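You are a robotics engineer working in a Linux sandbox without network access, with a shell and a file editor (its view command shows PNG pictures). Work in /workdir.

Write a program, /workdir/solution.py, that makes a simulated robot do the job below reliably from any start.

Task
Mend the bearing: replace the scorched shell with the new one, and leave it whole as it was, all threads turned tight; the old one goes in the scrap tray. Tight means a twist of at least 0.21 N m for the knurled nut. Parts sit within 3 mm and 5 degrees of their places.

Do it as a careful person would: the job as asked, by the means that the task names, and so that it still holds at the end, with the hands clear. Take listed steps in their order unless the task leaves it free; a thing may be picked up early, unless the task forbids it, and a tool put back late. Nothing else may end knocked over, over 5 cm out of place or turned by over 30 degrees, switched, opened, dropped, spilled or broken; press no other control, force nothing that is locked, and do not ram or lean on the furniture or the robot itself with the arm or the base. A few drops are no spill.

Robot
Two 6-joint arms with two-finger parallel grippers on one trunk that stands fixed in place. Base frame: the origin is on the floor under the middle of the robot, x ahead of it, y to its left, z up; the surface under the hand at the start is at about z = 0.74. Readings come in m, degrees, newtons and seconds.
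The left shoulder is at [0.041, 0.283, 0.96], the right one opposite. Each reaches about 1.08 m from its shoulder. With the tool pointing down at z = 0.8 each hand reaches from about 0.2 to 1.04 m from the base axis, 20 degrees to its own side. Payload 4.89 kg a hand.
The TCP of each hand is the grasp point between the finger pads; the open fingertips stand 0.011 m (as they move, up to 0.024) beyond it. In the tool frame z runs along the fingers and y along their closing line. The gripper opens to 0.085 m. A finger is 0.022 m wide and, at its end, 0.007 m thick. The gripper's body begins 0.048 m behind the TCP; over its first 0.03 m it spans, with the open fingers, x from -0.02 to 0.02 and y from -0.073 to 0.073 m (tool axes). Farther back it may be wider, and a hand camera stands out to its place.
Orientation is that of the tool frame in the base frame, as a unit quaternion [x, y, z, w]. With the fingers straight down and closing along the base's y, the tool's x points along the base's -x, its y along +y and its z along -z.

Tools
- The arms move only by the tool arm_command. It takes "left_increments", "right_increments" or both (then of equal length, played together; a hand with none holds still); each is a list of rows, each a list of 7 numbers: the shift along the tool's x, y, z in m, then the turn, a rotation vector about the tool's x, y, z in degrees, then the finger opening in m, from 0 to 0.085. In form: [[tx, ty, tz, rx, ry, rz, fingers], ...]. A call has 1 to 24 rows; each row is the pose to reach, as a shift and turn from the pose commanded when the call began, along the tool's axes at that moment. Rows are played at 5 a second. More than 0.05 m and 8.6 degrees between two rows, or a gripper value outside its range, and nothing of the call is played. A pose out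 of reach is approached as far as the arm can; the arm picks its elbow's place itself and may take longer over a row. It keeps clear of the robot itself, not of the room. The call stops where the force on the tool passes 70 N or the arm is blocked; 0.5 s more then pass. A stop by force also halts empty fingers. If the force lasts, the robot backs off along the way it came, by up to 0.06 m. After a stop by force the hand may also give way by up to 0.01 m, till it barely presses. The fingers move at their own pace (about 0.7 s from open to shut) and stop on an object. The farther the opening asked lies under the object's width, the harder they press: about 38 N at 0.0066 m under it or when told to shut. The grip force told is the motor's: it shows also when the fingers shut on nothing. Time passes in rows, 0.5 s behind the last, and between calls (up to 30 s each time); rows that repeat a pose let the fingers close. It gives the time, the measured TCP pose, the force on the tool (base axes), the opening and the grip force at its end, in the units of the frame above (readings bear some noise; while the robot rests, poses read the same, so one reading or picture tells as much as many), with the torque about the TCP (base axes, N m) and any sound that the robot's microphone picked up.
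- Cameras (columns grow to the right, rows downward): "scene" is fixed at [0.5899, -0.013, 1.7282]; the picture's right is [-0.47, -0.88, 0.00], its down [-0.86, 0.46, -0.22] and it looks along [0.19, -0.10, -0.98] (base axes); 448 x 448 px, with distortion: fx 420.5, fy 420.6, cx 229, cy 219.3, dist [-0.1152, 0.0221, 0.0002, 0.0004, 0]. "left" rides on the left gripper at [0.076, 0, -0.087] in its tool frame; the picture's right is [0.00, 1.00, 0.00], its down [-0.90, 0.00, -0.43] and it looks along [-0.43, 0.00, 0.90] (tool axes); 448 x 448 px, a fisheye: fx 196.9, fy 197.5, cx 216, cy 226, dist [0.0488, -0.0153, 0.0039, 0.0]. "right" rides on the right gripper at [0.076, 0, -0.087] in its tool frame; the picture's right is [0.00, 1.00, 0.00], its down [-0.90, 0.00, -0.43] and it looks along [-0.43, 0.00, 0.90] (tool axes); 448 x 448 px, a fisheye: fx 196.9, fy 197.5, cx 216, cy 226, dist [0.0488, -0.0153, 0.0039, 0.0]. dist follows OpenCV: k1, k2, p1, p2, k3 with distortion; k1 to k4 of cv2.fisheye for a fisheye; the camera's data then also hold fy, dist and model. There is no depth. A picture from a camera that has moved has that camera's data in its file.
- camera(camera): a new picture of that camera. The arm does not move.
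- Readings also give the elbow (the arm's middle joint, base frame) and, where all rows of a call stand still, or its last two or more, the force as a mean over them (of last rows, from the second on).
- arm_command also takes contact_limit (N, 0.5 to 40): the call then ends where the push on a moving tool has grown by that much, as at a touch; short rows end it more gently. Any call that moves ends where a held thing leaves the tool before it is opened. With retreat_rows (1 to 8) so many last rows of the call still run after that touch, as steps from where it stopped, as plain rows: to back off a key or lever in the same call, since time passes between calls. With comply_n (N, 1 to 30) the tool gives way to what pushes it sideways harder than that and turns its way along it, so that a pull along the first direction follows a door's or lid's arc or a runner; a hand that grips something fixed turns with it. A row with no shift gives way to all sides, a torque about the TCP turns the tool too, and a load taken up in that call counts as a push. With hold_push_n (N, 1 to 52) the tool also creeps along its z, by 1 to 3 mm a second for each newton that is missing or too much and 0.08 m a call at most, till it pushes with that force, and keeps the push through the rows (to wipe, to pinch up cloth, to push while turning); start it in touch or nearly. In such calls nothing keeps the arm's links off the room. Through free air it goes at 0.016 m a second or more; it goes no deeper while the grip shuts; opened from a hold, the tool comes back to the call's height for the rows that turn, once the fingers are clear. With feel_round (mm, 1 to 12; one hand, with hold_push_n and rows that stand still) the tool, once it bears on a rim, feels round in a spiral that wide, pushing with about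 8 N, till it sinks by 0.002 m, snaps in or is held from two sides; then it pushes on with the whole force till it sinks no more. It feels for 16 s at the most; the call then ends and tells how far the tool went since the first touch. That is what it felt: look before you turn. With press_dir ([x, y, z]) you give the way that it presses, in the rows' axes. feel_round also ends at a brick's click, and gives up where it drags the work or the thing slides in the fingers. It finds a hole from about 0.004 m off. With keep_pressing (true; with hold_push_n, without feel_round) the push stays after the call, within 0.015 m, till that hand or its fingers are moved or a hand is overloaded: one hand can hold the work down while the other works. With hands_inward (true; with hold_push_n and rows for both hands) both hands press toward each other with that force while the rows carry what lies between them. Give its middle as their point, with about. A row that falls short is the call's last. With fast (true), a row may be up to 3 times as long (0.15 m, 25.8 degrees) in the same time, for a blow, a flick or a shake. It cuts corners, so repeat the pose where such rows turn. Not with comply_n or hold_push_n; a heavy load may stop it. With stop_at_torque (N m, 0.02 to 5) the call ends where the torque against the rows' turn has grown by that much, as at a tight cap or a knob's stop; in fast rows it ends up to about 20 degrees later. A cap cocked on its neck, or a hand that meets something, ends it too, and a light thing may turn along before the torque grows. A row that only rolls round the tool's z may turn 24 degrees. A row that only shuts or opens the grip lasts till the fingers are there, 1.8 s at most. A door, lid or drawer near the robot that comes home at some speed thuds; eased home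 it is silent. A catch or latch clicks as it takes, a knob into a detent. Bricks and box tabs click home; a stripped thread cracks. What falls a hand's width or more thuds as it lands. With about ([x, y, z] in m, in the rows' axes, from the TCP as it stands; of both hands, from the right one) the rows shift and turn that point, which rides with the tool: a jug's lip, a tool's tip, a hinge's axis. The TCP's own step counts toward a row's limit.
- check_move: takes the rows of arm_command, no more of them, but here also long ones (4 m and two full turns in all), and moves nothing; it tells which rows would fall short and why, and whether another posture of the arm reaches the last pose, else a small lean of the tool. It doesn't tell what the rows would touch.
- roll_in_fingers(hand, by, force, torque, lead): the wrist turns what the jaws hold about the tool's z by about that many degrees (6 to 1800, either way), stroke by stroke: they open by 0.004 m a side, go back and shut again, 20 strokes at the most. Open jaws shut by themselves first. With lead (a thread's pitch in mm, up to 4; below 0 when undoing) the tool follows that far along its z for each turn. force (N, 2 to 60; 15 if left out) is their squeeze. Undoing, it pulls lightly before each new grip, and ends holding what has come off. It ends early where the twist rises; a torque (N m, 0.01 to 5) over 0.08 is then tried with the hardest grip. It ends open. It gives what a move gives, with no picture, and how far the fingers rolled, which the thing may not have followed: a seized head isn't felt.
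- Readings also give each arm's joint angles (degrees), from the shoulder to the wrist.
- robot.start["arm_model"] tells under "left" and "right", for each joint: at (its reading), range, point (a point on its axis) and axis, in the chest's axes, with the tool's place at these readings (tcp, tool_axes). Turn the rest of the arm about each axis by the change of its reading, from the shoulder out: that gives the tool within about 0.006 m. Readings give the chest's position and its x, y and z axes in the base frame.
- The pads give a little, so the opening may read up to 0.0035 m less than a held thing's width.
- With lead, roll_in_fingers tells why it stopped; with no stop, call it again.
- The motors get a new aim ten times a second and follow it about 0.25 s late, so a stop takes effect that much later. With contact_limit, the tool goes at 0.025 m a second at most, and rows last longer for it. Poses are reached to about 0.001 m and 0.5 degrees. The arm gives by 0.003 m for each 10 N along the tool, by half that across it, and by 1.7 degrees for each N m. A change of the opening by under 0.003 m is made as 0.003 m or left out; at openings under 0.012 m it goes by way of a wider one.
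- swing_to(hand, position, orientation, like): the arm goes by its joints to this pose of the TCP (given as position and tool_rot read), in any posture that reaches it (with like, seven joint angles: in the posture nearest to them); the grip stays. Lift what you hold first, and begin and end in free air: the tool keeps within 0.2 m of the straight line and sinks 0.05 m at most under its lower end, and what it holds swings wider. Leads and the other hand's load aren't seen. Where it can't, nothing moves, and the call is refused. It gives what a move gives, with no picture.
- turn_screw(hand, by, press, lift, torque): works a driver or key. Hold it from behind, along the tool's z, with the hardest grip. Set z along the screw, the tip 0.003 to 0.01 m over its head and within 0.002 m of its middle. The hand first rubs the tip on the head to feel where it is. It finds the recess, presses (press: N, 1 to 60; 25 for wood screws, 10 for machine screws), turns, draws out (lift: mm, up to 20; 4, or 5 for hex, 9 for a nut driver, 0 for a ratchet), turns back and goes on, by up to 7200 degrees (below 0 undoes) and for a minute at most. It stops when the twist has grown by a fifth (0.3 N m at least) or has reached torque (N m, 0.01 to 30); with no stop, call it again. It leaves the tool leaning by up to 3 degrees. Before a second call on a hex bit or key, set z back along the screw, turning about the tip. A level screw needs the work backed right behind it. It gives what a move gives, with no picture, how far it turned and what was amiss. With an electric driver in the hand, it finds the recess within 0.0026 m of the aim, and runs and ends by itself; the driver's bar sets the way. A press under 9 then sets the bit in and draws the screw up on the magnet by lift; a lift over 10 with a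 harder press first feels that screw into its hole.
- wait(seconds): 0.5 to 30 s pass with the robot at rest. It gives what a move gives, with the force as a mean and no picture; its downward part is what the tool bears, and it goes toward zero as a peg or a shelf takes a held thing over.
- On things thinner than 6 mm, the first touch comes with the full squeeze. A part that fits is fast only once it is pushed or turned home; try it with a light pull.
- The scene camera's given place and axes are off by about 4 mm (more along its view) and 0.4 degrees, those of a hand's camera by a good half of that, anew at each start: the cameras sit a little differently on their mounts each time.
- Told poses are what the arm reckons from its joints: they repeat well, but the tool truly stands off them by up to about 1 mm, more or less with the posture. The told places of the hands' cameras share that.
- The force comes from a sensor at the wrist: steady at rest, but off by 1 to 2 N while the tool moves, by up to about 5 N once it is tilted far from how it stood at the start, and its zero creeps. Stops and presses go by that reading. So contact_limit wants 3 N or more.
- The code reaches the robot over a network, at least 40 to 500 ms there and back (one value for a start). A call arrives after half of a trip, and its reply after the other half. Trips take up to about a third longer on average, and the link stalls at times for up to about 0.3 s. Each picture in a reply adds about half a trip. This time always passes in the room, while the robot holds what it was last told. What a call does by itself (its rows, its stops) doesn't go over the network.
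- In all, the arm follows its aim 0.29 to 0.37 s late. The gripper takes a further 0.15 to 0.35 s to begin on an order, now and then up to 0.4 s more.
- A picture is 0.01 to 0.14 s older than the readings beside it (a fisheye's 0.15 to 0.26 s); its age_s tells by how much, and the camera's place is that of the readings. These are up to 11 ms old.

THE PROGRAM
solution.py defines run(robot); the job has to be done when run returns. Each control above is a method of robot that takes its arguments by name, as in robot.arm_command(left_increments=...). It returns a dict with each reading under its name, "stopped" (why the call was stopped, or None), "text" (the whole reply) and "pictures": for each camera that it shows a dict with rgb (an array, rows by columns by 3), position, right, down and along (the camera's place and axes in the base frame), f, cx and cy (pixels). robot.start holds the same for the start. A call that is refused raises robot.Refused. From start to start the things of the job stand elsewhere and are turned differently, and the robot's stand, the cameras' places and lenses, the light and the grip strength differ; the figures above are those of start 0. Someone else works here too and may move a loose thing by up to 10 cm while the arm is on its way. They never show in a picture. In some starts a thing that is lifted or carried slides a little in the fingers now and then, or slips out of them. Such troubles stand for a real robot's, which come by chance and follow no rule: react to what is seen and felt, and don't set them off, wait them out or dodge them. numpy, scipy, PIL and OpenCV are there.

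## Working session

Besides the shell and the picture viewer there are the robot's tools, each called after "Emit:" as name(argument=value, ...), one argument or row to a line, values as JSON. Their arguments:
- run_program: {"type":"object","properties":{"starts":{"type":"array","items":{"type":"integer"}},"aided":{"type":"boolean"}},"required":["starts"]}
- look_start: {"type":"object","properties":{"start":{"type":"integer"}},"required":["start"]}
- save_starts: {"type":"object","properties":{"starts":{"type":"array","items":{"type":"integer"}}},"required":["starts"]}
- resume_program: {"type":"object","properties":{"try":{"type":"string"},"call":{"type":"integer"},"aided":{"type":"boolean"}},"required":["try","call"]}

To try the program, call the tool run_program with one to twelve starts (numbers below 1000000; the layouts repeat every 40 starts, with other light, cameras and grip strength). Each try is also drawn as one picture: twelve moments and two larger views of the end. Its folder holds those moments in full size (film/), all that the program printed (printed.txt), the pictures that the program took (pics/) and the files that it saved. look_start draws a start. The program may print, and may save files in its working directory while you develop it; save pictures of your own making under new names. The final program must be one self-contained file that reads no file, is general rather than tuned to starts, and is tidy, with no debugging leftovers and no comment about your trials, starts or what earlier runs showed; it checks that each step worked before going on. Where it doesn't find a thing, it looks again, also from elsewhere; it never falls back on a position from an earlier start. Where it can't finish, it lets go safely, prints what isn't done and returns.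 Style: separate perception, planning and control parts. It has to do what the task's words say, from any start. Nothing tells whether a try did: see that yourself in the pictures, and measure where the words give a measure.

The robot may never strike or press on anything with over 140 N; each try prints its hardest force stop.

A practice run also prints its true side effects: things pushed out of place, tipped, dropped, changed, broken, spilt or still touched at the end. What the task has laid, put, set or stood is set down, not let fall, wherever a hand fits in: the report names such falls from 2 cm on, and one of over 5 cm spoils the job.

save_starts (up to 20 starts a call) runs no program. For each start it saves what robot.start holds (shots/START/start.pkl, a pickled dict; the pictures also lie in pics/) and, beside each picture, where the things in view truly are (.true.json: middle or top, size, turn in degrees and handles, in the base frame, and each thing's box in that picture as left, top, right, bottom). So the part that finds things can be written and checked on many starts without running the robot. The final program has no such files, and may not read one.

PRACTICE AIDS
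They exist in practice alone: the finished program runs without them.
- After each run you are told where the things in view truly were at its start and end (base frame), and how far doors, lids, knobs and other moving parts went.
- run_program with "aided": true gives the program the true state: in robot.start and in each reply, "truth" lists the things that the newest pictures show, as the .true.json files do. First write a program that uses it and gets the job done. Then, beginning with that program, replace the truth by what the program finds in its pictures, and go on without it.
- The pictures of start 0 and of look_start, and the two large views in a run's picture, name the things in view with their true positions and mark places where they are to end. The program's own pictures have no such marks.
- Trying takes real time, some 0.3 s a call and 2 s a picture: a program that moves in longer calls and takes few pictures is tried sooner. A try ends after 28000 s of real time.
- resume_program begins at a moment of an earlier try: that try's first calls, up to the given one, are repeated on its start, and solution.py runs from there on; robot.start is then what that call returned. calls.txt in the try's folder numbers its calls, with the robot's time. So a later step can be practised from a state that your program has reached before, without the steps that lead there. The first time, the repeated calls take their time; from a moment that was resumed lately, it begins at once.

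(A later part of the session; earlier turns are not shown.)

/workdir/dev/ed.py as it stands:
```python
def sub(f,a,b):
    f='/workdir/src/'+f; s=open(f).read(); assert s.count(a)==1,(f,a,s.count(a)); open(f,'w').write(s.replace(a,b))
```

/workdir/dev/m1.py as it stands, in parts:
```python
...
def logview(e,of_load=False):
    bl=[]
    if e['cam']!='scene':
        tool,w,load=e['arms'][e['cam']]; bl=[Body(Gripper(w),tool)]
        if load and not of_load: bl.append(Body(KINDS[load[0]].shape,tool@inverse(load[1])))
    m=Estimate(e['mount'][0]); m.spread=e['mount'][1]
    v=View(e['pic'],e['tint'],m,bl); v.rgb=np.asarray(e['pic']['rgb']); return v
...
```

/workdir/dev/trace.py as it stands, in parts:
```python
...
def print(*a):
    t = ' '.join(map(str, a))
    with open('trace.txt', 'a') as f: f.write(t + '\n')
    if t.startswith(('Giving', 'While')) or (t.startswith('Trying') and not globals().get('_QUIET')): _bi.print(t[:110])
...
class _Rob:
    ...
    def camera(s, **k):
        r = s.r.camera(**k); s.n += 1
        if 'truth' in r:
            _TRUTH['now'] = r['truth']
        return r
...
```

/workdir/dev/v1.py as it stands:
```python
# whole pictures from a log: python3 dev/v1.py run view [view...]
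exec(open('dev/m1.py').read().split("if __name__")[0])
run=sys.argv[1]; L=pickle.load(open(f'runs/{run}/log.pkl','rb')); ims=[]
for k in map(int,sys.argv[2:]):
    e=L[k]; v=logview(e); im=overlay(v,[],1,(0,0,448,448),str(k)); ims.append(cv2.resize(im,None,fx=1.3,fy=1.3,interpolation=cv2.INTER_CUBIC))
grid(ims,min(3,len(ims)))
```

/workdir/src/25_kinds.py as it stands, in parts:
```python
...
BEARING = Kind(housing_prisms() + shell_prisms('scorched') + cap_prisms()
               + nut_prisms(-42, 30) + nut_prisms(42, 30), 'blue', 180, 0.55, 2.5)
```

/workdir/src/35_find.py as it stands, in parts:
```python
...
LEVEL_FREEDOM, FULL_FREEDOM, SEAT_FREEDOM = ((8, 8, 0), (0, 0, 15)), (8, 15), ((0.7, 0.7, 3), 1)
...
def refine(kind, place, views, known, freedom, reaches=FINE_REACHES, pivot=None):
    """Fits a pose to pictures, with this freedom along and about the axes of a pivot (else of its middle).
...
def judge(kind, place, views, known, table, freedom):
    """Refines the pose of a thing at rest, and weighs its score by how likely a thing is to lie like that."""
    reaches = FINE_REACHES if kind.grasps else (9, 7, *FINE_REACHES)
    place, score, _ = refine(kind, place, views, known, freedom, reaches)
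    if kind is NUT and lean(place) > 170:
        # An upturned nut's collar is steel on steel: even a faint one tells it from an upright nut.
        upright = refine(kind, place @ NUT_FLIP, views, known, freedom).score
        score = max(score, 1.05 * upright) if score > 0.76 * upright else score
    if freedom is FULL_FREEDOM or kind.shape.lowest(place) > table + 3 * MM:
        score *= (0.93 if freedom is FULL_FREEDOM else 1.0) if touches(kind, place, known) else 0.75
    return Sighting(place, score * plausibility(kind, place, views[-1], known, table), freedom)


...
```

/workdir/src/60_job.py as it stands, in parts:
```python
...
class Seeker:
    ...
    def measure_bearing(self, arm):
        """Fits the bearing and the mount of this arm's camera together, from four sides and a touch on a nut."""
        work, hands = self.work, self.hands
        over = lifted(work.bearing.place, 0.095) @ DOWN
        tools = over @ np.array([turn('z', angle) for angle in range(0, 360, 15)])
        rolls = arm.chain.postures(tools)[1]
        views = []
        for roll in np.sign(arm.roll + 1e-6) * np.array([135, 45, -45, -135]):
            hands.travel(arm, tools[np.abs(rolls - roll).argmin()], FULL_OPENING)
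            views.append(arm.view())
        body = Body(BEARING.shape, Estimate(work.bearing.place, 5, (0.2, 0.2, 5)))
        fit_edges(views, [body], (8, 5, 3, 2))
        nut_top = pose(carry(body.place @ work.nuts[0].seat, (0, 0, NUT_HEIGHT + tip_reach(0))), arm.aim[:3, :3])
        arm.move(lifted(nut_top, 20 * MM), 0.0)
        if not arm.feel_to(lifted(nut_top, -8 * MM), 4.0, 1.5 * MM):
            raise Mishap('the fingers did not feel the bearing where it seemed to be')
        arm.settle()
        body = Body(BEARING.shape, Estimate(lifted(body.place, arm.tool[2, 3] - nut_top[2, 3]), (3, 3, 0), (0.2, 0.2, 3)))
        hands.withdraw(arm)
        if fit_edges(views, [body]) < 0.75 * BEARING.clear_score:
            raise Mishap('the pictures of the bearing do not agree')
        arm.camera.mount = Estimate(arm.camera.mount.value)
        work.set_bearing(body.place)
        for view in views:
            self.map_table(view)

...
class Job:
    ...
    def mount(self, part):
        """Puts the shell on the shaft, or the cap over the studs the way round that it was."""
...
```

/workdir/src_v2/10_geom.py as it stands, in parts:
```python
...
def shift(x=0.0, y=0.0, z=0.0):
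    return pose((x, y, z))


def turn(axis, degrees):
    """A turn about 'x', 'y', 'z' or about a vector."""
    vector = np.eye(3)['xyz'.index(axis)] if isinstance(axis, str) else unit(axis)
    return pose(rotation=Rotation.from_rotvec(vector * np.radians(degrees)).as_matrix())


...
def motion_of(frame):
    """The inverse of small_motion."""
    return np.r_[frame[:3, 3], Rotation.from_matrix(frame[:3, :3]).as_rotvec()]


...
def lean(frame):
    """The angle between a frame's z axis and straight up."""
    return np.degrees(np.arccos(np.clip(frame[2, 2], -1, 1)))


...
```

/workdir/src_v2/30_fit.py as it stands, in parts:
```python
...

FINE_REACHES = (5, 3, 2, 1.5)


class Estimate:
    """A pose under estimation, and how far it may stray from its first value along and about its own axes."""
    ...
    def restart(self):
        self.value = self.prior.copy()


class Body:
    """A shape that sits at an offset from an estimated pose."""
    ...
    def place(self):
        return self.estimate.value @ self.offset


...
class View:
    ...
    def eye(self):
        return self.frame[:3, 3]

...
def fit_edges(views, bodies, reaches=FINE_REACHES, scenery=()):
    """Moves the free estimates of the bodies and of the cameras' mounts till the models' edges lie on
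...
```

```bash
cd /workdir; cat > dev/s.sh <<'EOF'
#!/bin/bash
# summary of a trace: events only
grep -v "^    #\|joint fit\|^  view\|housing moved" runs/$1/trace.txt | cut -c1-${2:-150}
EOF
chmod +x dev/s.sh; dev/s.sh 013_start69 | sed -n '/screw the first nut on/,$p'; echo; grep -h "sighting.*nut" runs/013_*/trace.txt | awk '{print $4,$10,$12,$13}' | tr '\n' ';'
```

```text
Done: screw the first nut on tight.
  sighting second nut 0.77L mid [735.5, 61.8, 748.8] h-173 l180  next ['0.73'] (2.9s)
  sighting second nut 0.71L mid [735.3, 61.8, 748.8] h179 l180  next ['0.63'] (7.5s)
  transfer left second nut None (0.0s)
  transfer left second nut None (0.0s)
  transfer right second nut None (0.0s)
  transfer left second nut cost 2.2 w28 take [723.8 65.2 766.1] h-16.2 l45.0 put [709.0 93.2 754.0] h150.0 l90.0 (1.5s)
  sighting second nut 0.63L mid [703.1, 86.8, 754.0] h-118 l90  next ['0.50'] (9.7s)
  sighting second nut 0.58L mid [703.0, 86.7, 754.0] h-119 l90  next ['0.42'] (8.4s)
  sighting second nut 0.54L mid [703.0, 86.5, 754.0] h-123 l90  next ['0.43'] (7.8s)
  sighting second nut 0.64L mid [703.9, 86.5, 754.0] h152 l90  next ['0.40'] (5.5s)
  transfer left second nut None (0.0s)
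  transfer left second nut cost 1.6 w28 take [695.1 69.6 766.4] h-117.6 l45.0 put [899.8 130.9 740.3] h90.0 l0.0 (1.9s)
  sighting second nut 0.88L mid [899.9, 131.2, 748.8] h96 l0  next ['0.52'] (2.5s)
  transfer left second nut cost 0.8 w28 take [899.9 131.2 767.2] h-114.1 l0.0 put [809.9 82.9 823.8] h89.8 l0.0 (2.1s)
  held 0.76 change in tool axes [ 0.  -0.3 -0.2  0.1 -0.3  0. ]
  tighten 0.05 (0.0s)
  tighten 0.08 (0.0s)
  tighten 0.07 (0.0s)
  tighten 0.04 (0.0s)
  tighten 0.03 (0.0s)
  tighten 0.07 (0.0s)
  tighten 0.10 (0.0s)
  tighten 0.14 (0.0s)
Trying again: the nut did not get tight.
  sighting second nut 0.62F mid [808.7, 83.3, 827.1] h-1 l12  next ['0.53'] (13.9s)
  sighting second nut 0.65F mid [811.4, 82.8, 824.5] h0 l12  next ['0.45'] (7.9s)
  sighting second nut 0.80S mid [809.8, 82.8, 825.0] h90 l2  next ['0.40'] (15.8s)
  held 0.70 change in tool axes [-1.7 -0.   0.3  0.2  4.1  0. ]
  tighten 0.36 (0.0s)
  run down 6.21 turns (0.2s)
Done: screw the second nut on tight.
  tighten 0.38 (0.0s)
Done: check that the first nut is still tight.
  sighting scorched shell 0.84L mid [779.4, 226.5, 758.5] h90 l0  next ['0.44'] (2.1s)
  sighting scrap tray 0.73L mid [779.9, 225.7, 756.3] h90 l0  next ['0.25'] (0.3s)
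Done: check that the scorched shell is still in the tray.

0.89L l0 ['0.53'] (3.9s);0.92L l0 ['0.53'] (3.9s);0.89L l0 ['0.52'] (6.0s);0.91L l0 ['0.53'] (4.4s);0.89L l0 ['0.53'] (4.2s);0.93L l0 ['0.54'] (2.6s);0.90L l0 ['0.56'] (3.0s);0.91L l0 ['0.52'] (4.4s);0.87L l0 ['0.52'] (3.5s);0.86L l0 ['0.54'] (2.8s);0.92L l180 ['0.88'] (3.7s);0.70L l180 ['0.67'] (8.9s);0.89L l0 ['0.51'] (2.6s);0.77L l180 ['0.73'] (2.9s);0.71L l180 ['0.63'] (7.5s);0.63L l90 ['0.50'] (9.7s);0.58L l90 ['0.42'] (8.4s);0.54L l90 ['0.43'] (7.8s);0.64L l90 ['0.40'] (5.5s);0.88L l0 ['0.52'] (2.5s);0.62F l12 ['0.53'] (13.9s);0.65F l12 ['0.45'] (7.9s);0.80S l2 ['0.40'] (15.8s);0.87L l0 ['0.53'] (4.2s);0.89L l0 ['0.55'] (3.8s);0.84L l0 ['0.66'] (3.1s);0.81L l0 ['0.51'] (4.2s);0.87L l0 ['0.52'] (4.0s);0.87L l0 ['0.49'] (2.2s);0.87L l0 ['0.51'] (4.6s);0.86L l0 ['0.50'] (4.1s);0.77F l15 ['0.56'] (2.1s);0.66F l6 ['0.43'] (4.1s);0.87L l0 ['0.49'] (4.6s);0.89L l0 ['0.52'] (3.6s);0.91L l0 ['0.56'] (4.5s);0.92L l0 ['0.56'] (4.2s);0.90L l0 ['0.54'] (3.5s);0.90L l0 ['0.55'] (2.7s);
```

```bash
cd /workdir; sed -n '/Done: seat the new/,/Done: put the cap/p' runs/013_start69/trace.txt | head -0; dev/s.sh 013_start67 | sed -n '/Done: unscrew the second/,/Done: put the cap/p'; echo; cat runs/013_start6[6-9]/printed.txt | head
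```

```text
Done: unscrew the second nut.
Done: take the cap off.
  sighting scrap tray 0.51L mid [780.3, 276.5, 757.0] h90 l0  next ['0.39'] (0.3s)
  sighting scorched shell 0.79L mid [780.1, 278.3, 759.2] h89 l0  next ['0.39'] (1.4s)
  sighting scrap tray 0.50L mid [780.6, 277.0, 757.0] h89 l0  next ['0.29'] (0.3s)
Done: put the scorched shell in the scrap tray.
  sighting new shell 0.80L mid [725.4, 7.7, 755.2] h63 l0  next ['0.46'] (2.1s)
  transfer left new shell cost 0.6 w45 take [725.4 7.7 782.5] h-117.0 l0.0 put [811.2 91.0 787.0] h89.8 l1.3 (0.1s)
  held 0.73 change in tool axes [ 2.4 -1.2  1.   0.  -0.7 -0.4]
  sighting new shell 0.45S mid [809.8, 92.9, 800.0] h90 l1  next [] (3.4s)
  sighting new shell 0.49S mid [811.3, 89.7, 800.0] h90 l1  next [] (5.0s)
  sighting new shell 0.39S mid [810.1, 90.6, 799.6] h90 l3  next [] (5.9s)
  sighting new shell 0.70S mid [811.8, 92.0, 800.2] h90 l2  next [] (5.4s)
Done: seat the new shell.
  sighting cap 0.88L mid [930.9, 273.6, 763.5] h30 l0  next ['0.32'] (1.8s)
  transfer left cap cost 0.8 w13 take [930.9 273.6 796.6] h-59.5 l0.0 put [811.2 91.0 787.0] h89.8 l1.3 (0.1s)
  held 0.66 change in tool axes [ 2.1 -0.3  0.7 -0.2 -1.3  0.4]
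  held 0.72 change in tool axes [ 0.1 -0.   0.5 -0.2 -0.4 -0. ]
  held 0.72 change in tool axes [ 0.3 -0.  -0.5 -0.2  1.1  0.3]
Trying again: the cap did not go onto its seat.
  sighting cap 0.79L mid [688.2, 45.3, 763.5] h90 l0  next [] (1.3s)
  transfer left cap cost 0.8 w13 take [688.2 45.3 796.6] h-0.0 l0.0 put [811.2 91.0 787.0] h89.8 l1.3 (0.1s)
  held 0.66 change in tool axes [ 1.9 -0.3  0.7 -0.2 -1.2  0.5]
  held 0.73 change in tool axes [ 0.1 -0.3  0.  -0.1 -0.1 -0.1]
  held 0.73 change in tool axes [ 0.1 -0.  -0.1 -0.3  0.9  0.3]
Trying again: the cap did not go onto its seat.
  sighting cap 0.78L mid [689.5, 46.1, 763.5] h91 l0  next [] (1.6s)
  transfer left cap cost 0.8 w13 take [689.5 46.1 796.6] h0.5 l0.0 put [811.2 91.0 787.0] h89.8 l1.3 (0.1s)
  held 0.68 change in tool axes [ 1.9 -0.3  0.9 -0.2 -1.1  0.2]
  held 0.69 change in tool axes [ 0.4 -0.1 -0.2 -0.1 -0.3 -0.1]
  held 0.73 change in tool axes [ 1.  -0.2 -0.1 -0.1 -0.1  0.1]
Trying again: the cap did not go onto its seat.
  sighting cap 0.79L mid [689.3, 47.5, 763.5] h90 l0  next [] (1.7s)
  transfer left cap cost 0.8 w13 take [689.3 47.5 796.6] h-0.0 l0.0 put [811.2 91.0 787.0] h89.8 l1.3 (0.1s)
  held 0.69 change in tool axes [ 1.7 -0.   1.5 -0.4 -1.   0.5]
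  held 0.71 change in tool axes [-0.1 -0.2 -0.  -0.  -0.5 -0.1]
  sighting cap 0.73S mid [808.8, 91.1, 808.5] h90 l1  next [] (4.9s)
Done: put the cap on.

Trying again: the cap slipped out of the fingers.
Trying again: the cap did not go onto its seat.
Trying again: the cap did not go onto its seat.
Trying again: the cap did not go onto its seat.
Trying again: the second nut slipped out of the fingers.
Trying again: the nut did not get tight.
```

```bash
cd /workdir; grep -h "^  bearing" runs/013_*/trace.txt | cut -c1-130; sed -n 1,32p runs/013_start67/trace.txt | cut -c1-170; python3 dev/v1.py 013_start67 2 3 4 5
```

```text
  bearing left [810.5 -9.1 786.0] h90.0 l0.1 mount [ 0.83 -0.01  2.56  0.2  -0.04 -0.02] (1.6s)
  bearing left [809.1 -10.1 785.3] h89.9 l0.1 mount [-3.64  1.91  0.65 -0.02  0.01  0.09] (1.5s)
  bearing left [810.4 -10.3 786.2] h90.0 l0.2 mount [ 1.03  2.92  1.55 -0.17  0.08 -0.01] (1.6s)
  bearing left [809.7 -9.4 786.1] h89.9 l0.1 mount [ 0.84 -0.82  0.73 -0.11 -0.    0.01] (1.4s)
  bearing left [811.2 91.0 787.0] h89.8 l1.3 mount [ 0.97 -2.59 -5.06 -1.53  0.7   0.27] (1.6s)
  bearing left [809.8 40.9 786.3] h89.8 l0.0 mount [ 0.07 -1.26  1.42 -0.06 -0.07 -0.04] (1.6s)
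  bearing left [809.9 -9.3 786.2] h89.8 l0.2 mount [ 0.41 -0.63 -2.83  0.1  -0.06 -0.06] (1.5s)
  bearing left [810.1 -11.2 785.7] h90.1 l0.1 mount [-0.81  1.9  -2.23 -0.16  0.12  0.07] (1.4s)
  bearing left [809.6 -11.7 786.4] h90.0 l0.1 mount [ 2.7  -2.6   1.31 -0.29 -0.17 -0.07] (1.4s)
  bearing left [809.7 -9.2 786.4] h90.0 l0.1 mount [ 2.68 -0.27 -3.48 -0.04  0.05 -0.02] (1.6s)
  bearing left [810.0 -9.2 786.2] h89.9 l0.1 mount [-1.35  0.65 -0.63 -0.14  0.13  0.11] (1.1s)
  bearing left [810.4 39.7 786.1] h89.8 l0.1 mount [ 2.19  0.02 -4.11  0.01 -0.13 -0.1 ] (1.6s)
    #1 1.2 l n2 [624.5 348.8 1099.6] h0.2 l0.2 j6 -6 F[-0.1, 0.1, -0.5] Mz-0.02 w85.3 g0   
    #2 2.6 l n3 [550.0 380.4 1100.0] h0.2 l0.3 j6 -11 F[0.1, 0.6, 0.1] Mz0.01 w85.3 g0   
    #3 3.6 r n1 [545.6 -126.5 1100.0] h-0.0 l0.2 j6 18 F[0.3, -0.3, -0.2] Mz-0.01 w85.3 g0   
    #4 5.8 r n7 [549.7 -380.7 1100.2] h-0.0 l0.4 j6 -11 F[0.0, -0.3, -0.3] Mz0.00 w85.3 g0   
  view 0 (#5) scene
  survey bearing [809.7 91.2 786.0] h90.0 l0.0; scrap tray [780.0 277.1 740.0] h90.0 l0.0; parts board [770.6 -76.5 740.0] h0.0 l0.0; new shell [724.4 4.1 740.0] h60.0 l0
    #6 9.8 l n13 [842.9 71.1 869.0] h-29.9 l0.2 j6 -15 F[-0.1, 0.4, 0.5] Mz0.01 w85.3 g0   
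  view 1 (#8) left
  sighting bearing 0.24L mid [801.6, 88.8, 786.5] h87 l0  next [] (0.6s)
    #9 16.5 l n19 [781.1 123.1 869.3] h120.0 l0.3 j6 132 F[0.2, 0.1, -0.4] Mz0.01 w85.3 g0   
  view 2 (#11) left
  joint fit 0.45
  joint fit 0.18
  joint fit 0.17
  joint fit 0.23
  sighting bearing 0.57L mid [813.9, 91.4, 786.5] h90 l0  next [] (1.8s)
    #12 21.1 l n2 [813.3 90.7 880.5] h119.9 l0.5 j6 134 F[0.2, 0.1, -0.4] Mz0.00 w85.3 g0   
  view 3 (#14) left
    #15 25.6 l n12 [813.3 91.1 880.8] h29.8 l0.1 j6 44 F[0.1, 0.1, 0.7] Mz-0.02 w85.3 g0   
  view 4 (#17) left
    #18 30.2 l n12 [813.4 91.2 881.0] h-60.3 l0.3 j6 -46 F[0.5, 0.0, 0.3] Mz0.00 w85.3 g0   
  view 5 (#20) left
    #21 34.8 l n12 [813.6 91.7 881.0] h-150.2 l0.3 j6 -136 F[0.3, 0.6, 0.0] Mz0.00 w85.3 g0   
  view 6 (#23) left
  joint fit 0.31
    #24 37.9 l n2 [813.0 49.2 875.3] h-150.1 l0.1 j6 -133 F[0.2, 0.2, -0.3] Mz0.00 w0.0 g19   
    #25 41.6 l n19 [813.0 49.3 857.7] h-150.2 l0.2 j6 -133 F[0.3, -0.2, 1.4] Mz0.00 w0.0 g33 {'contact': 4.0} stopped in row 16 (left hand): CONTACT; the commanded  
    #27 44.2 l n3 [812.9 49.1 902.3] h-150.2 l0.2 j6 -133 F[0.9, 0.5, 0.0] Mz-0.02 w0.0 g23   
  joint fit 0.46
  bearing left [811.2 91.0 787.0] h89.8 l1.3 mount [ 0.97 -2.59 -5.06 -1.53  0.7   0.27] (1.6s)
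Done: find and measure the bearing.
    #28 47.0 l n1 [813.2 48.5 888.0] h-150.1 l1.4 j6 -133 F[0.6, 0.1, 0.7] Mz0.00 w40.8 g0   
```

View /workdir/view/a.png

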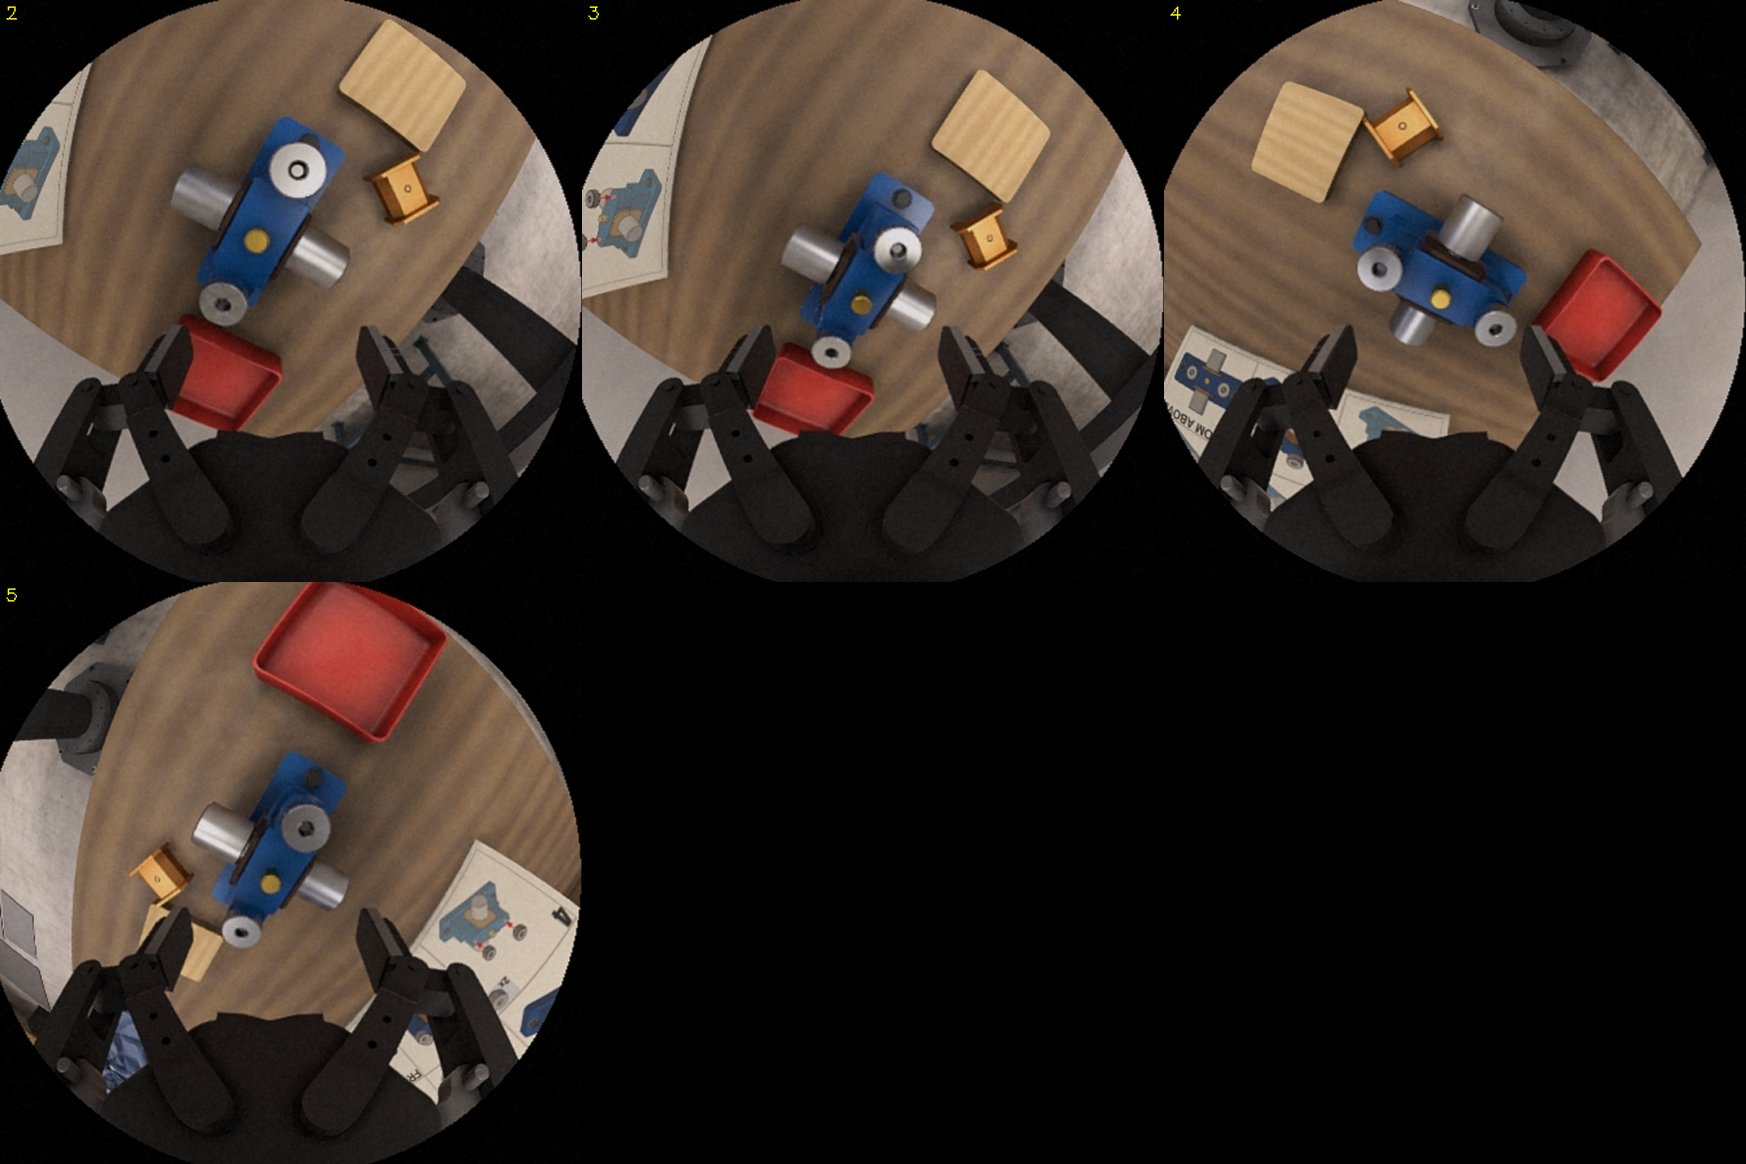

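```bash
cd /workdir; cat > dev/b1.py <<'EOF'
exec(open('dev/m1.py').read().split("if __name__")[0])
def four(run):
    L=pickle.load(open(f'{run}/log.pkl','rb'))
    k=[i for i,e in enumerate(L) if e['places']['cap'] is not None or e['places']['first nut'] is not None][0]
    es=L[k-4:k]; V=[logview(e) for e in es]
    for v in V: v.mount=V[0].mount
    return V,es[0]['places']['bearing']
def show(b,V,s): return '%.2f [%s] l%.1f m%s'%(s,' '.join('%.1f'%x for x in b.place[:3,3]*1000),lean(b.place),np.round(motion_of(V[0].mount.value)*[1e3,1e3,1e3,57.3,57.3,57.3],1))
if sys.argv[0].endswith('b1.py'):
  V,P=four('runs/013_start67')
  for reaches in ((8,5,3,2),(12,8,5,3,2),(12,10,8,6,5,4,3,2),(8,8,8,5,5,3,3,2)):
    for rot in (0.3,0):
        m=Estimate(np.eye(4),2.5,rot)
        for v in V: v.mount=m
        b=Body(BEARING.shape,Estimate(P,5,(0.2*(rot>0),0.2*(rot>0),5)))
        s=fit_edges(V,[b],reaches); print(reaches,rot,show(b,V,s))
EOF
python3 dev/b1.py; grep -h "joint fit" runs/013_start*/trace.txt | head -0; for d in runs/013_*; do grep -B1 "^  bearing" $d/trace.txt | head -1; done | tr '\n' ' '
```

```text
(8, 5, 3, 2) 0.3 0.47 [811.3 91.2 782.5] l1.3 m[-0.2 -2.1 -1.  -1.   0.9  0.4]
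(8, 5, 3, 2) 0 0.39 [811.6 91.2 781.4] l0.0 m[ 2.9  0.4  0.5 -0.   0.   0. ]
(12, 8, 5, 3, 2) 0.3 0.71 [810.2 91.3 780.9] l0.1 m[3.2 1.6 0.1 0.1 0.2 0. ]
(12, 8, 5, 3, 2) 0 0.71 [810.2 91.4 781.0] l0.0 m[3.9 1.5 0.1 0.  0.  0. ]
(12, 10, 8, 6, 5, 4, 3, 2) 0.3 0.71 [810.2 91.3 780.9] l0.1 m[3.2 1.7 0.1 0.1 0.2 0. ]
(12, 10, 8, 6, 5, 4, 3, 2) 0 0.71 [810.2 91.4 781.0] l0.0 m[3.9 1.5 0.1 0.  0.  0. ]
(8, 8, 8, 5, 5, 3, 3, 2) 0.3 0.71 [810.2 91.3 780.9] l0.1 m[3.2 1.7 0.1 0.1 0.2 0. ]
(8, 8, 8, 5, 5, 3, 3, 2) 0 0.71 [810.2 91.4 781.0] l0.0 m[3.9 1.5 0.1 0.  0.  0. ]
  joint fit 0.71   joint fit 0.69   joint fit 0.71   joint fit 0.71   joint fit 0.46   joint fit 0.66   joint fit 0.71   joint fit 0.74   joint fit 0.66   joint fit 0.64   joint fit 0.72   joint fit 0.70 
```

```bash
cd /workdir; cat > dev/b2.py <<'EOF'
exec(open('dev/b1.py').read())
rng=np.random.default_rng(0); res={}
S=((8,5,3,2),(12,10,8,6,5,4,3,2),(18,14,11,8,6,5,4,3,2))
runs=sorted(glob.glob('runs/01[123]_*'))[int(sys.argv[1])::2]
for run in runs:
    try: V,P=four(run)
    except Exception as x: continue
    P2=shift(*rng.normal(0,.004,2))@P@turn('z',rng.normal(0,2)); out=''
    for reaches in S:
      for Q in (P,P2):
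        m=Estimate(np.eye(4),2.5,0.3)
        for v in V: v.mount=m
        b=Body(BEARING.shape,Estimate(Q,5,(0.2,0.2,5)))
        s=fit_edges(V,[b],reaches); out+=' %.2f/%.1f'%(s,lean(b.place))
      out+=' |'
    L=pickle.load(open(f'{run}/log.pkl','rb')); e=L[1]; v=logview(e)
    for reaches in ((9,7,5,3,2,1.5),(16,13,11,9,7,5,3,2,1.5)):
        out+=' %.2f'%refine(BEARING,e['places']['bearing'],[v],[],LEVEL_FREEDOM,reaches).score
    print(run[5:],out)
EOF
python3 dev/b2.py 0 > /tmp/a.out & python3 dev/b2.py 1; wait; cat /tmp/a.out
```

```text
011_start2  0.68/0.1 0.68/0.1 | 0.67/0.1 0.68/0.1 | 0.68/0.1 0.67/0.1 | 0.74 0.74
011_start24  0.65/0.2 0.65/0.2 | 0.65/0.2 0.65/0.2 | 0.65/0.2 0.66/0.2 | 0.66 0.66
011_start28  0.68/0.1 0.37/0.3 | 0.68/0.1 0.69/0.1 | 0.69/0.1 0.68/0.1 | 0.69 0.68
011_start30  0.66/0.1 0.66/0.1 | 0.66/0.1 0.66/0.1 | 0.66/0.1 0.66/0.1 | 0.64 0.64
011_start6  0.70/0.1 0.26/0.4 | 0.70/0.1 0.70/0.1 | 0.70/0.1 0.70/0.1 | 0.14 0.76
011_start8  0.72/0.1 0.65/0.4 | 0.72/0.1 0.72/0.1 | 0.72/0.1 0.72/0.1 | 0.70 0.70
012_start11  0.66/0.1 0.68/0.1 | 0.68/0.1 0.68/0.1 | 0.68/0.1 0.68/0.1 | 0.41 0.65
012_start14  0.71/0.1 0.69/0.0 | 0.71/0.1 0.71/0.1 | 0.71/0.1 0.71/0.1 | 0.18 0.70
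012_start16  0.71/0.1 0.71/0.1 | 0.71/0.1 0.71/0.1 | 0.71/0.1 0.71/0.1 | 0.69 0.70
012_start18  0.67/0.1 0.67/0.1 | 0.67/0.1 0.67/0.1 | 0.67/0.1 0.67/0.1 | 0.71 0.71
012_start4  0.67/0.1 0.54/0.7 | 0.67/0.1 0.67/0.1 | 0.67/0.1 0.67/0.1 | 0.65 0.65
012_start9  0.64/0.1 0.30/0.7 | 0.63/0.1 0.63/0.1 | 0.63/0.1 0.63/0.1 | 0.18 0.51
013_start62  0.52/0.8 0.69/0.0 | 0.69/0.1 0.69/0.1 | 0.69/0.1 0.69/0.1 | 0.73 0.73
013_start66  0.71/0.1 0.25/0.6 | 0.71/0.1 0.71/0.1 | 0.71/0.1 0.71/0.1 | 0.75 0.75
013_start69  0.66/0.0 0.49/0.7 | 0.66/0.0 0.66/0.0 | 0.66/0.0 0.66/0.0 | 0.35 0.68
013_start72  0.74/0.0 0.58/0.6 | 0.74/0.0 0.74/0.0 | 0.74/0.0 0.74/0.0 | 0.73 0.72
013_start74  0.65/0.1 0.21/0.9 | 0.64/0.1 0.64/0.1 | 0.64/0.1 0.64/0.1 | 0.62 0.61
013_start76  0.69/0.1 0.66/0.2 | 0.69/0.1 0.69/0.1 | 0.69/0.1 0.69/0.1 | 0.22 0.71
011_start12  0.73/0.1 0.73/0.1 | 0.73/0.1 0.73/0.1 | 0.73/0.1 0.73/0.1 | 0.77 0.77
011_start21  0.70/0.1 0.71/0.1 | 0.70/0.1 0.71/0.1 | 0.70/0.1 0.70/0.1 | 0.21 0.71
011_start25  0.68/0.0 0.68/0.0 | 0.68/0.0 0.68/0.0 | 0.68/0.0 0.68/0.0 | 0.66 0.66
011_start3  0.72/0.0 0.71/0.1 | 0.72/0.0 0.72/0.0 | 0.72/0.0 0.72/0.0 | 0.74 0.74
011_start38  0.75/0.1 0.28/0.2 | 0.75/0.1 0.75/0.1 | 0.75/0.1 0.75/0.1 | 0.16 0.15
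011_start7  0.73/0.1 0.73/0.0 | 0.73/0.1 0.73/0.1 | 0.73/0.1 0.73/0.1 | 0.42 0.72
012_start10  0.70/0.1 0.70/0.1 | 0.70/0.1 0.70/0.1 | 0.70/0.1 0.70/0.1 | 0.68 0.68
012_start13  0.65/0.1 0.47/1.4 | 0.65/0.1 0.65/0.1 | 0.65/0.1 0.65/0.1 | 0.68 0.68
012_start15  0.70/0.2 0.71/0.2 | 0.70/0.2 0.70/0.2 | 0.70/0.2 0.70/0.2 | 0.19 0.72
012_start17  0.73/0.0 0.73/0.1 | 0.73/0.0 0.73/0.0 | 0.73/0.0 0.73/0.0 | 0.15 0.76
012_start19  0.65/0.1 0.65/0.1 | 0.65/0.1 0.65/0.1 | 0.65/0.1 0.65/0.1 | 0.39 0.64
012_start5  0.66/0.1 0.66/0.1 | 0.66/0.1 0.66/0.1 | 0.66/0.1 0.66/0.1 | 0.29 0.67
013_start60  0.71/0.1 0.71/0.1 | 0.71/0.1 0.71/0.1 | 0.71/0.1 0.71/0.1 | 0.69 0.69
013_start63  0.62/0.5 0.68/0.2 | 0.71/0.2 0.71/0.1 | 0.71/0.1 0.71/0.2 | 0.71 0.70
013_start67  0.47/1.3 0.21/0.8 | 0.71/0.1 0.46/1.3 | 0.72/0.1 0.71/0.1 | 0.69 0.69
013_start71  0.71/0.1 0.71/0.1 | 0.71/0.1 0.71/0.1 | 0.71/0.1 0.71/0.1 | 0.71 0.71
013_start73  0.65/0.1 0.23/0.1 | 0.65/0.1 0.65/0.1 | 0.66/0.1 0.65/0.1 | 0.24 0.21
013_start75  0.72/0.1 0.71/0.1 | 0.72/0.1 0.72/0.1 | 0.72/0.1 0.72/0.1 | 0.74 0.73
```

```bash
cd /workdir; cat > /tmp/e10.py <<'EOF'
exec(open('/workdir/dev/ed.py').read())
sub('30_fit.py','FINE_REACHES = (5, 3, 2, 1.5)\n','FINE_REACHES = (5, 3, 2, 1.5)\nWIDE_REACHES = (18, 14, 11, 8, 6, *FINE_REACHES)\n')
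sub('35_find.py','reaches = FINE_REACHES if kind.grasps else (9, 7, *FINE_REACHES)','reaches = FINE_REACHES if kind.grasps else WIDE_REACHES')
sub('60_job.py','''        fit_edges(views, [body], (8, 5, 3, 2))
''','''        arm.camera.mount.restart()
        fit_edges(views, [body], WIDE_REACHES)
''')
sub('60_job.py','''        if fit_edges(views, [body]) < 0.75 * BEARING.clear_score:
''','''        if fit_edges(views, [body], WIDE_REACHES[2:]) < 0.9 * BEARING.clear_score or lean(body.place) > 0.7:
''')
EOF
python3 /tmp/e10.py; grep -n "held 0.76 change in tool axes \[ 0.  -0.3" -A62 runs/013_start69/trace.txt | cut -c5-150 | sed 's/stopped in row/STOP/; s/(left hand)//'
```

```text
  held 0.76 change in tool axes [ 0.  -0.3 -0.2  0.1 -0.3  0. ]
  housing moved [ 0.29 -0.01  0.1   0.    0.    0.01] load [810.   82.8 845.8]  (0.2s)
    #296 666.7 l n1 [810.3 82.7 864.0] h-120.3 l0.0 j6 -105 F[-0.1, 0.3, 0.5] Mz0.02 w28.1 g18   
    #297 669.3 l n9 [810.3 82.7 850.9] h-120.3 l0.0 j6 -105 F[0.1, 0.6, 1.9] Mz0.01 w28.1 g18 {'contact': 5.0} STOP 9 : CONTA
    #298 670.6 l n5 [810.4 82.7 851.1] h-120.3 l0.0 j6 -105 F[0.1, 0.5, 0.7] Mz0.02 w28.1 g19 {'contact': 4.0} STOP 4 : CONTA
    #299 671.5 l n1 [810.4 82.7 851.0] h-120.3 l0.0 j6 -105 F[0.2, 0.4, 1.2] Mz0.02 w28.1 g19   
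    #300 673.5 l n1 [810.3 82.7 850.9] h-120.3 l0.0 j6 -105 F[0.2, 0.4, 1.2] Mz0.02 w36.4 g0   
    #301 674.4 l n1 [810.3 82.6 851.0] h-120.3 l0.0 j6 -105 F[0.0, 0.4, 1.1] Mz0.01 w36.4 g0   
    #302 675.3 l n1 [810.3 82.6 851.0] h-120.3 l0.0 j6 -105 F[0.4, 0.3, 1.1] Mz0.01 w36.4 g0   
    #303 678.5 l n12 [810.0 83.2 850.6] h150.3 l0.3 j6 165 F[-0.2, 0.1, 1.3] Mz0.00 w36.4 g0   
    #304 679.8 l n1 [809.8 82.9 850.6] h150.3 l0.3 j6 165 F[-0.5, -0.2, 1.3] Mz0.00 w28.1 g16   
    #305 683.7 l n14 [809.7 82.1 849.5] h-180.0 l0.3 j6 -165 F[1.7, -2.5, 1.2] Mz0.04 w28.1 g16 {'stop_at': 0.1}  
    #306 685.5 l n1 [809.6 83.2 849.5] h-180.0 l0.3 j6 -165 F[-0.1, 0.4, 1.2] Mz0.01 w36.4 g0   
    #307 689.0 l n14 [810.1 83.2 849.2] h150.3 l0.2 j6 165 F[0.3, 0.3, 1.1] Mz0.01 w36.4 g0   
    #308 690.3 l n1 [809.7 82.5 849.5] h150.3 l0.3 j6 165 F[0.2, -0.2, 1.3] Mz0.00 w28.1 g16   
    #309 694.2 l n14 [809.7 81.9 848.3] h-180.0 l0.3 j6 -165 F[1.6, -2.3, 1.1] Mz0.04 w28.1 g16 {'stop_at': 0.1}  
    #310 695.6 l n1 [809.5 83.1 848.2] h-180.0 l0.3 j6 -165 F[0.0, 0.7, 1.2] Mz0.01 w36.4 g0   
    #311 699.1 l n14 [809.7 83.1 848.2] h150.3 l0.3 j6 165 F[-0.2, 0.3, 1.2] Mz0.01 w36.4 g0   
    #312 700.4 l n1 [809.5 82.7 848.3] h150.3 l0.4 j6 165 F[-3.1, -0.2, 1.7] Mz0.02 w28.1 g16   
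    #313 704.0 l n14 [809.3 82.1 847.1] h-179.9 l0.1 j6 -165 F[-2.0, -1.9, 1.5] Mz0.02 w28.1 g16 {'stop_at': 0.1}  
    #314 705.3 l n1 [810.2 83.4 847.2] h-179.7 l0.1 j6 -165 F[0.3, 0.3, 1.1] Mz0.01 w36.4 g0   
    #315 708.8 l n14 [810.1 83.2 847.4] h150.3 l0.1 j6 165 F[0.2, 0.7, 0.9] Mz0.01 w36.4 g0   
    #316 709.9 l n1 [809.5 82.6 847.5] h150.3 l0.3 j6 165 F[0.2, -0.2, 1.0] Mz0.00 w28.1 g17   
    #317 713.9 l n14 [809.5 82.2 846.4] h179.8 l0.4 j6 -165 F[-1.4, -2.7, 2.5] Mz0.03 w28.1 g17 {'stop_at': 0.1}  
    #318 715.3 l n1 [809.4 82.7 846.0] h-179.8 l0.4 j6 -165 F[0.0, 0.3, 1.3] Mz0.02 w36.0 g0   
    #319 718.9 l n14 [809.6 82.5 846.4] h150.2 l0.0 j6 165 F[0.3, 0.1, 1.3] Mz0.00 w36.4 g0   
    #320 720.2 l n1 [809.6 82.4 846.5] h150.2 l0.0 j6 165 F[0.1, 0.3, 1.2] Mz0.01 w27.7 g17   
    #321 723.7 l n14 [809.6 82.2 845.4] h179.9 l0.1 j6 -165 F[1.8, -2.7, 1.5] Mz0.03 w27.7 g16 {'stop_at': 0.1}  
    #322 725.0 l n1 [809.4 83.0 845.4] h-179.7 l0.1 j6 -165 F[-0.1, 0.1, 1.3] Mz0.01 w36.0 g0   
    #323 728.5 l n14 [809.8 82.9 845.0] h150.0 l0.0 j6 165 F[-0.2, 0.1, 0.8] Mz0.01 w36.0 g0   
    #324 730.0 l n1 [809.5 82.5 845.0] h150.0 l0.1 j6 165 F[-0.1, -0.3, 1.2] Mz0.02 w27.7 g17   
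    #325 734.4 l n14 [809.4 82.3 843.9] h179.9 l0.2 j6 -165 F[-1.4, -2.6, 1.5] Mz0.03 w27.7 g16 {'stop_at': 0.1}  
    #326 736.1 l n1 [810.3 83.4 843.9] h-179.7 l0.2 j6 -165 F[0.0, 0.0, 1.0] Mz0.01 w36.0 g0   
    #327 739.6 l n14 [809.8 82.9 844.0] h150.2 l0.1 j6 165 F[0.0, 0.5, 1.1] Mz0.00 w36.0 g0   
    #328 740.9 l n1 [809.7 82.6 844.1] h150.2 l0.3 j6 165 F[0.1, 0.0, 1.0] Mz0.01 w27.7 g16   
    #329 743.9 l n14 [810.3 82.8 843.3] h-96.8 l0.2 j6 -82 F[1.1, 2.7, 1.0] Mz0.03 w27.4 g14 {'stop_at': 0.1} STOP 13 : the t
    #330 745.3 l n1 [810.2 81.8 843.5] h-94.6 l0.2 j6 -80 F[-0.3, 0.2, 1.2] Mz0.01 w36.7 g0   
    #331 747.2 l n6 [810.2 82.0 843.2] h25.5 l0.2 j6 40 F[-0.3, 0.1, 1.0] Mz0.01 w36.7 g0   
    #333 749.8 l n1 [810.0 82.3 843.4] h25.3 l0.1 j6 40 F[-1.0, 0.8, 1.0] Mz0.00 w26.6 g43   
    #334 751.1 l n3 [810.0 82.3 843.3] h22.8 l0.1 j6 38 F[-0.2, 0.5, 0.7] Mz0.04 w26.6 g43   
    #335 752.4 l n3 [810.0 82.3 843.3] h20.4 l0.1 j6 35 F[-0.3, 0.1, 1.1] Mz0.04 w26.6 g44   
    #336 753.8 l n3 [810.0 82.3 843.3] h17.9 l0.1 j6 33 F[-0.2, 0.5, 1.3] Mz0.04 w26.6 g43   
    #337 755.1 l n3 [810.0 82.3 843.3] h15.5 l0.1 j6 30 F[-0.3, 0.3, 1.1] Mz0.04 w26.6 g43   
    #338 756.4 l n3 [810.0 82.3 843.3] h12.9 l0.1 j6 28 F[-0.2, 0.1, 0.9] Mz0.05 w26.6 g42   
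    #339 757.5 l n1 [810.0 82.2 843.3] h12.9 l0.1 j6 28 F[-0.3, 0.2, 0.9] Mz0.01 w36.4 g0   
  tighten 0.05 (0.0s)
    #340 758.4 l n1 [810.0 82.3 843.3] h12.9 l0.1 j6 28 F[-0.4, 0.0, 0.9] Mz0.01 w36.4 g0   
    #341 760.4 l n6 [810.0 82.2 843.4] h150.5 l0.0 j6 165 F[-0.2, -0.2, 0.7] Mz0.00 w36.4 g0   
    #342 761.7 l n1 [810.0 82.2 843.4] h150.5 l0.0 j6 165 F[-0.4, 0.2, 0.6] Mz0.02 w28.1 g16   
    #343 762.6 l n14 [810.0 82.1 843.5] h139.7 l0.0 j6 155 F[-0.2, 0.2, 1.4] Mz0.05 w27.4 g14 {'stop_at': 0.1} STOP 2 : the t
    #344 764.0 l n1 [810.0 82.1 843.5] h142.2 l0.0 j6 157 F[0.0, 0.3, 0.8] Mz0.01 w36.7 g0   
    #346 766.6 l n1 [810.0 82.1 843.5] h142.2 l0.0 j6 157 F[0.1, 0.3, 0.7] Mz0.01 w27.4 g43   
    #347 767.9 l n3 [810.0 82.1 843.5] h140.0 l0.0 j6 155 F[-0.1, 0.1, 1.0] Mz0.04 w27.4 g43   
    #348 769.2 l n3 [810.0 82.1 843.5] h137.4 l0.0 j6 152 F[0.0, 0.5, 0.8] Mz0.04 w27.4 g43   
    #349 770.5 l n3 [810.0 82.1 843.5] h134.8 l0.0 j6 150 F[0.0, 0.5, 0.5] Mz0.04 w27.4 g43   
    #350 771.8 l n3 [810.0 82.1 843.5] h132.4 l0.1 j6 147 F[-0.2, 0.0, 0.8] Mz0.04 w27.4 g43   
    #351 773.2 l n3 [810.0 82.1 843.5] h129.9 l0.1 j6 145 F[-0.2, 0.1, 1.0] Mz0.09 w27.4 g43   
    #352 774.5 l n1 [810.0 82.1 843.5] h129.9 l0.1 j6 145 F[-0.4, 0.3, 1.0] Mz0.00 w36.4 g0   
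  tighten 0.08 (0.0s)
    #353 775.4 l n1 [810.0 82.1 843.5] h129.9 l0.1 j6 145 F[-0.2, 0.1, 1.0] Mz0.00 w36.4 g0   
    #354 776.4 l n1 [810.0 82.1 843.5] h150.0 l0.0 j6 165 F[-0.2, 0.3, 0.6] Mz0.00 w36.4 g0   
    #355 777.7 l n1 [810.1 82.1 843.6] h150.0 l0.1 j6 165 F[0.1, 0.4, 0.5] Mz0.00 w27.7 g16   
    #356 778.6 l n14 [810.1 82.1 843.6] h144.1 l0.1 j6 159 F[-0.2, 0.7, 0.4] Mz0.01 w27.7 g16 {'stop_at': 0.1} STOP 2 : the t
```

```bash
cd /workdir; cat > dev/th.py <<'EOF'
import sys,re
for run in sys.argv[1:]:
    out=[];prev=None;tot=0;cur=[]
    for l in open(f'runs/{run}/trace.txt'):
        m=re.search(r' n(\d+) \[\S+ \S+ (\S+)\].* j6 (-?\d+) .*Mz(\S+) w(\S+) g(\d+)',l)
        if m:
            n,z,j,mz,w,g=map(float,m.groups())
            if 'stop_at' in l:
                tot+=prev-j
                if 'stopped' in l: cur.append('| stop@%.2f(+%d)'%(tot/360,prev-j))
            elif n==3 and g>25 and abs(prev-j)<4 and cur: cur.append('%d'%(mz*100))
            prev=j
        if 'run down' in l or 'Trying again: the nut' in l: print(run,' '.join(cur)); cur=[];tot=0
EOF
python3 dev/th.py 013_start62 013_start66 013_start69 013_start73 013_start67 013_start60
```

```text
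013_start62 | stop@6.14(+232) 21 21 26 28 37
013_start62 | stop@6.10(+217) 4 5 6 9 10 | stop@6.12(+6) 5 4 3 9 14 | stop@6.13(+4) 3 7 5 9 12 | stop@6.14(+5) 5 2 2 9 9 | stop@6.15(+3) 5 2 6 10 11 | stop@6.16(+2) 3 11 12 15 17 19 14 15 20 21 28 35
013_start66 | stop@6.22(+259) 8 21 25 27 32 34
013_start66 | stop@6.20(+249) 1 1 4 1 7 | stop@6.21(+3) 2 1 -2 1 -1 | stop@6.22(+6) -1 2 1 -1 0 | stop@6.24(+7) 0 2 0 1 4 | stop@6.26(+7) 2 1 0 1 0 | stop@6.28(+5) 1 0 3 6 8 | stop@6.28(+2) 17 21 20 36
013_start69 | stop@6.15(+233) 17 24 27 36 36 38
013_start69 | stop@6.19(+247) 4 4 4 4 5 | stop@6.21(+10) 4 4 4 4 9 | stop@6.23(+6) 3 1 3 2 7 | stop@6.25(+7) 3 4 1 2 6 | stop@6.27(+8) 3 3 3 3 3 | stop@6.30(+10) 3 3 3 3 7 | stop@6.31(+5) 4 3 3 5 10 | stop@6.33(+5) 2 3 5 10 13
013_start69 | stop@6.20(+252) 21 22 31 31 35
013_start73 | stop@6.19(+248) 3 2 6 9 9 | stop@6.20(+4) -2 1 3 1 7 | stop@6.21(+4) 1 -1 0 6 5 | stop@6.22(+4) 2 2 1 5 9 | stop@6.24(+5) 1 0 1 2 3 | stop@6.25(+5) 0 3 3 2 5 | stop@6.27(+7) 3 2 2 3 5 | stop@6.36(+32) 25 30 37
013_start73 | stop@6.03(+188) 21 23 28 22 34 46
013_start67 | stop@6.14(+228) 3 2 2 3 5 | stop@6.17(+11) 14 23 24 32 32 31 24 36
013_start67 | stop@6.12(+223) 4 4 2 4 8 | stop@6.16(+13) 20 23 26 28 34 33 45
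013_start60 | stop@6.13(+226) 16 24 28 34 36
013_start60 | stop@6.14(+231) 18 26 24 31 33 38
```

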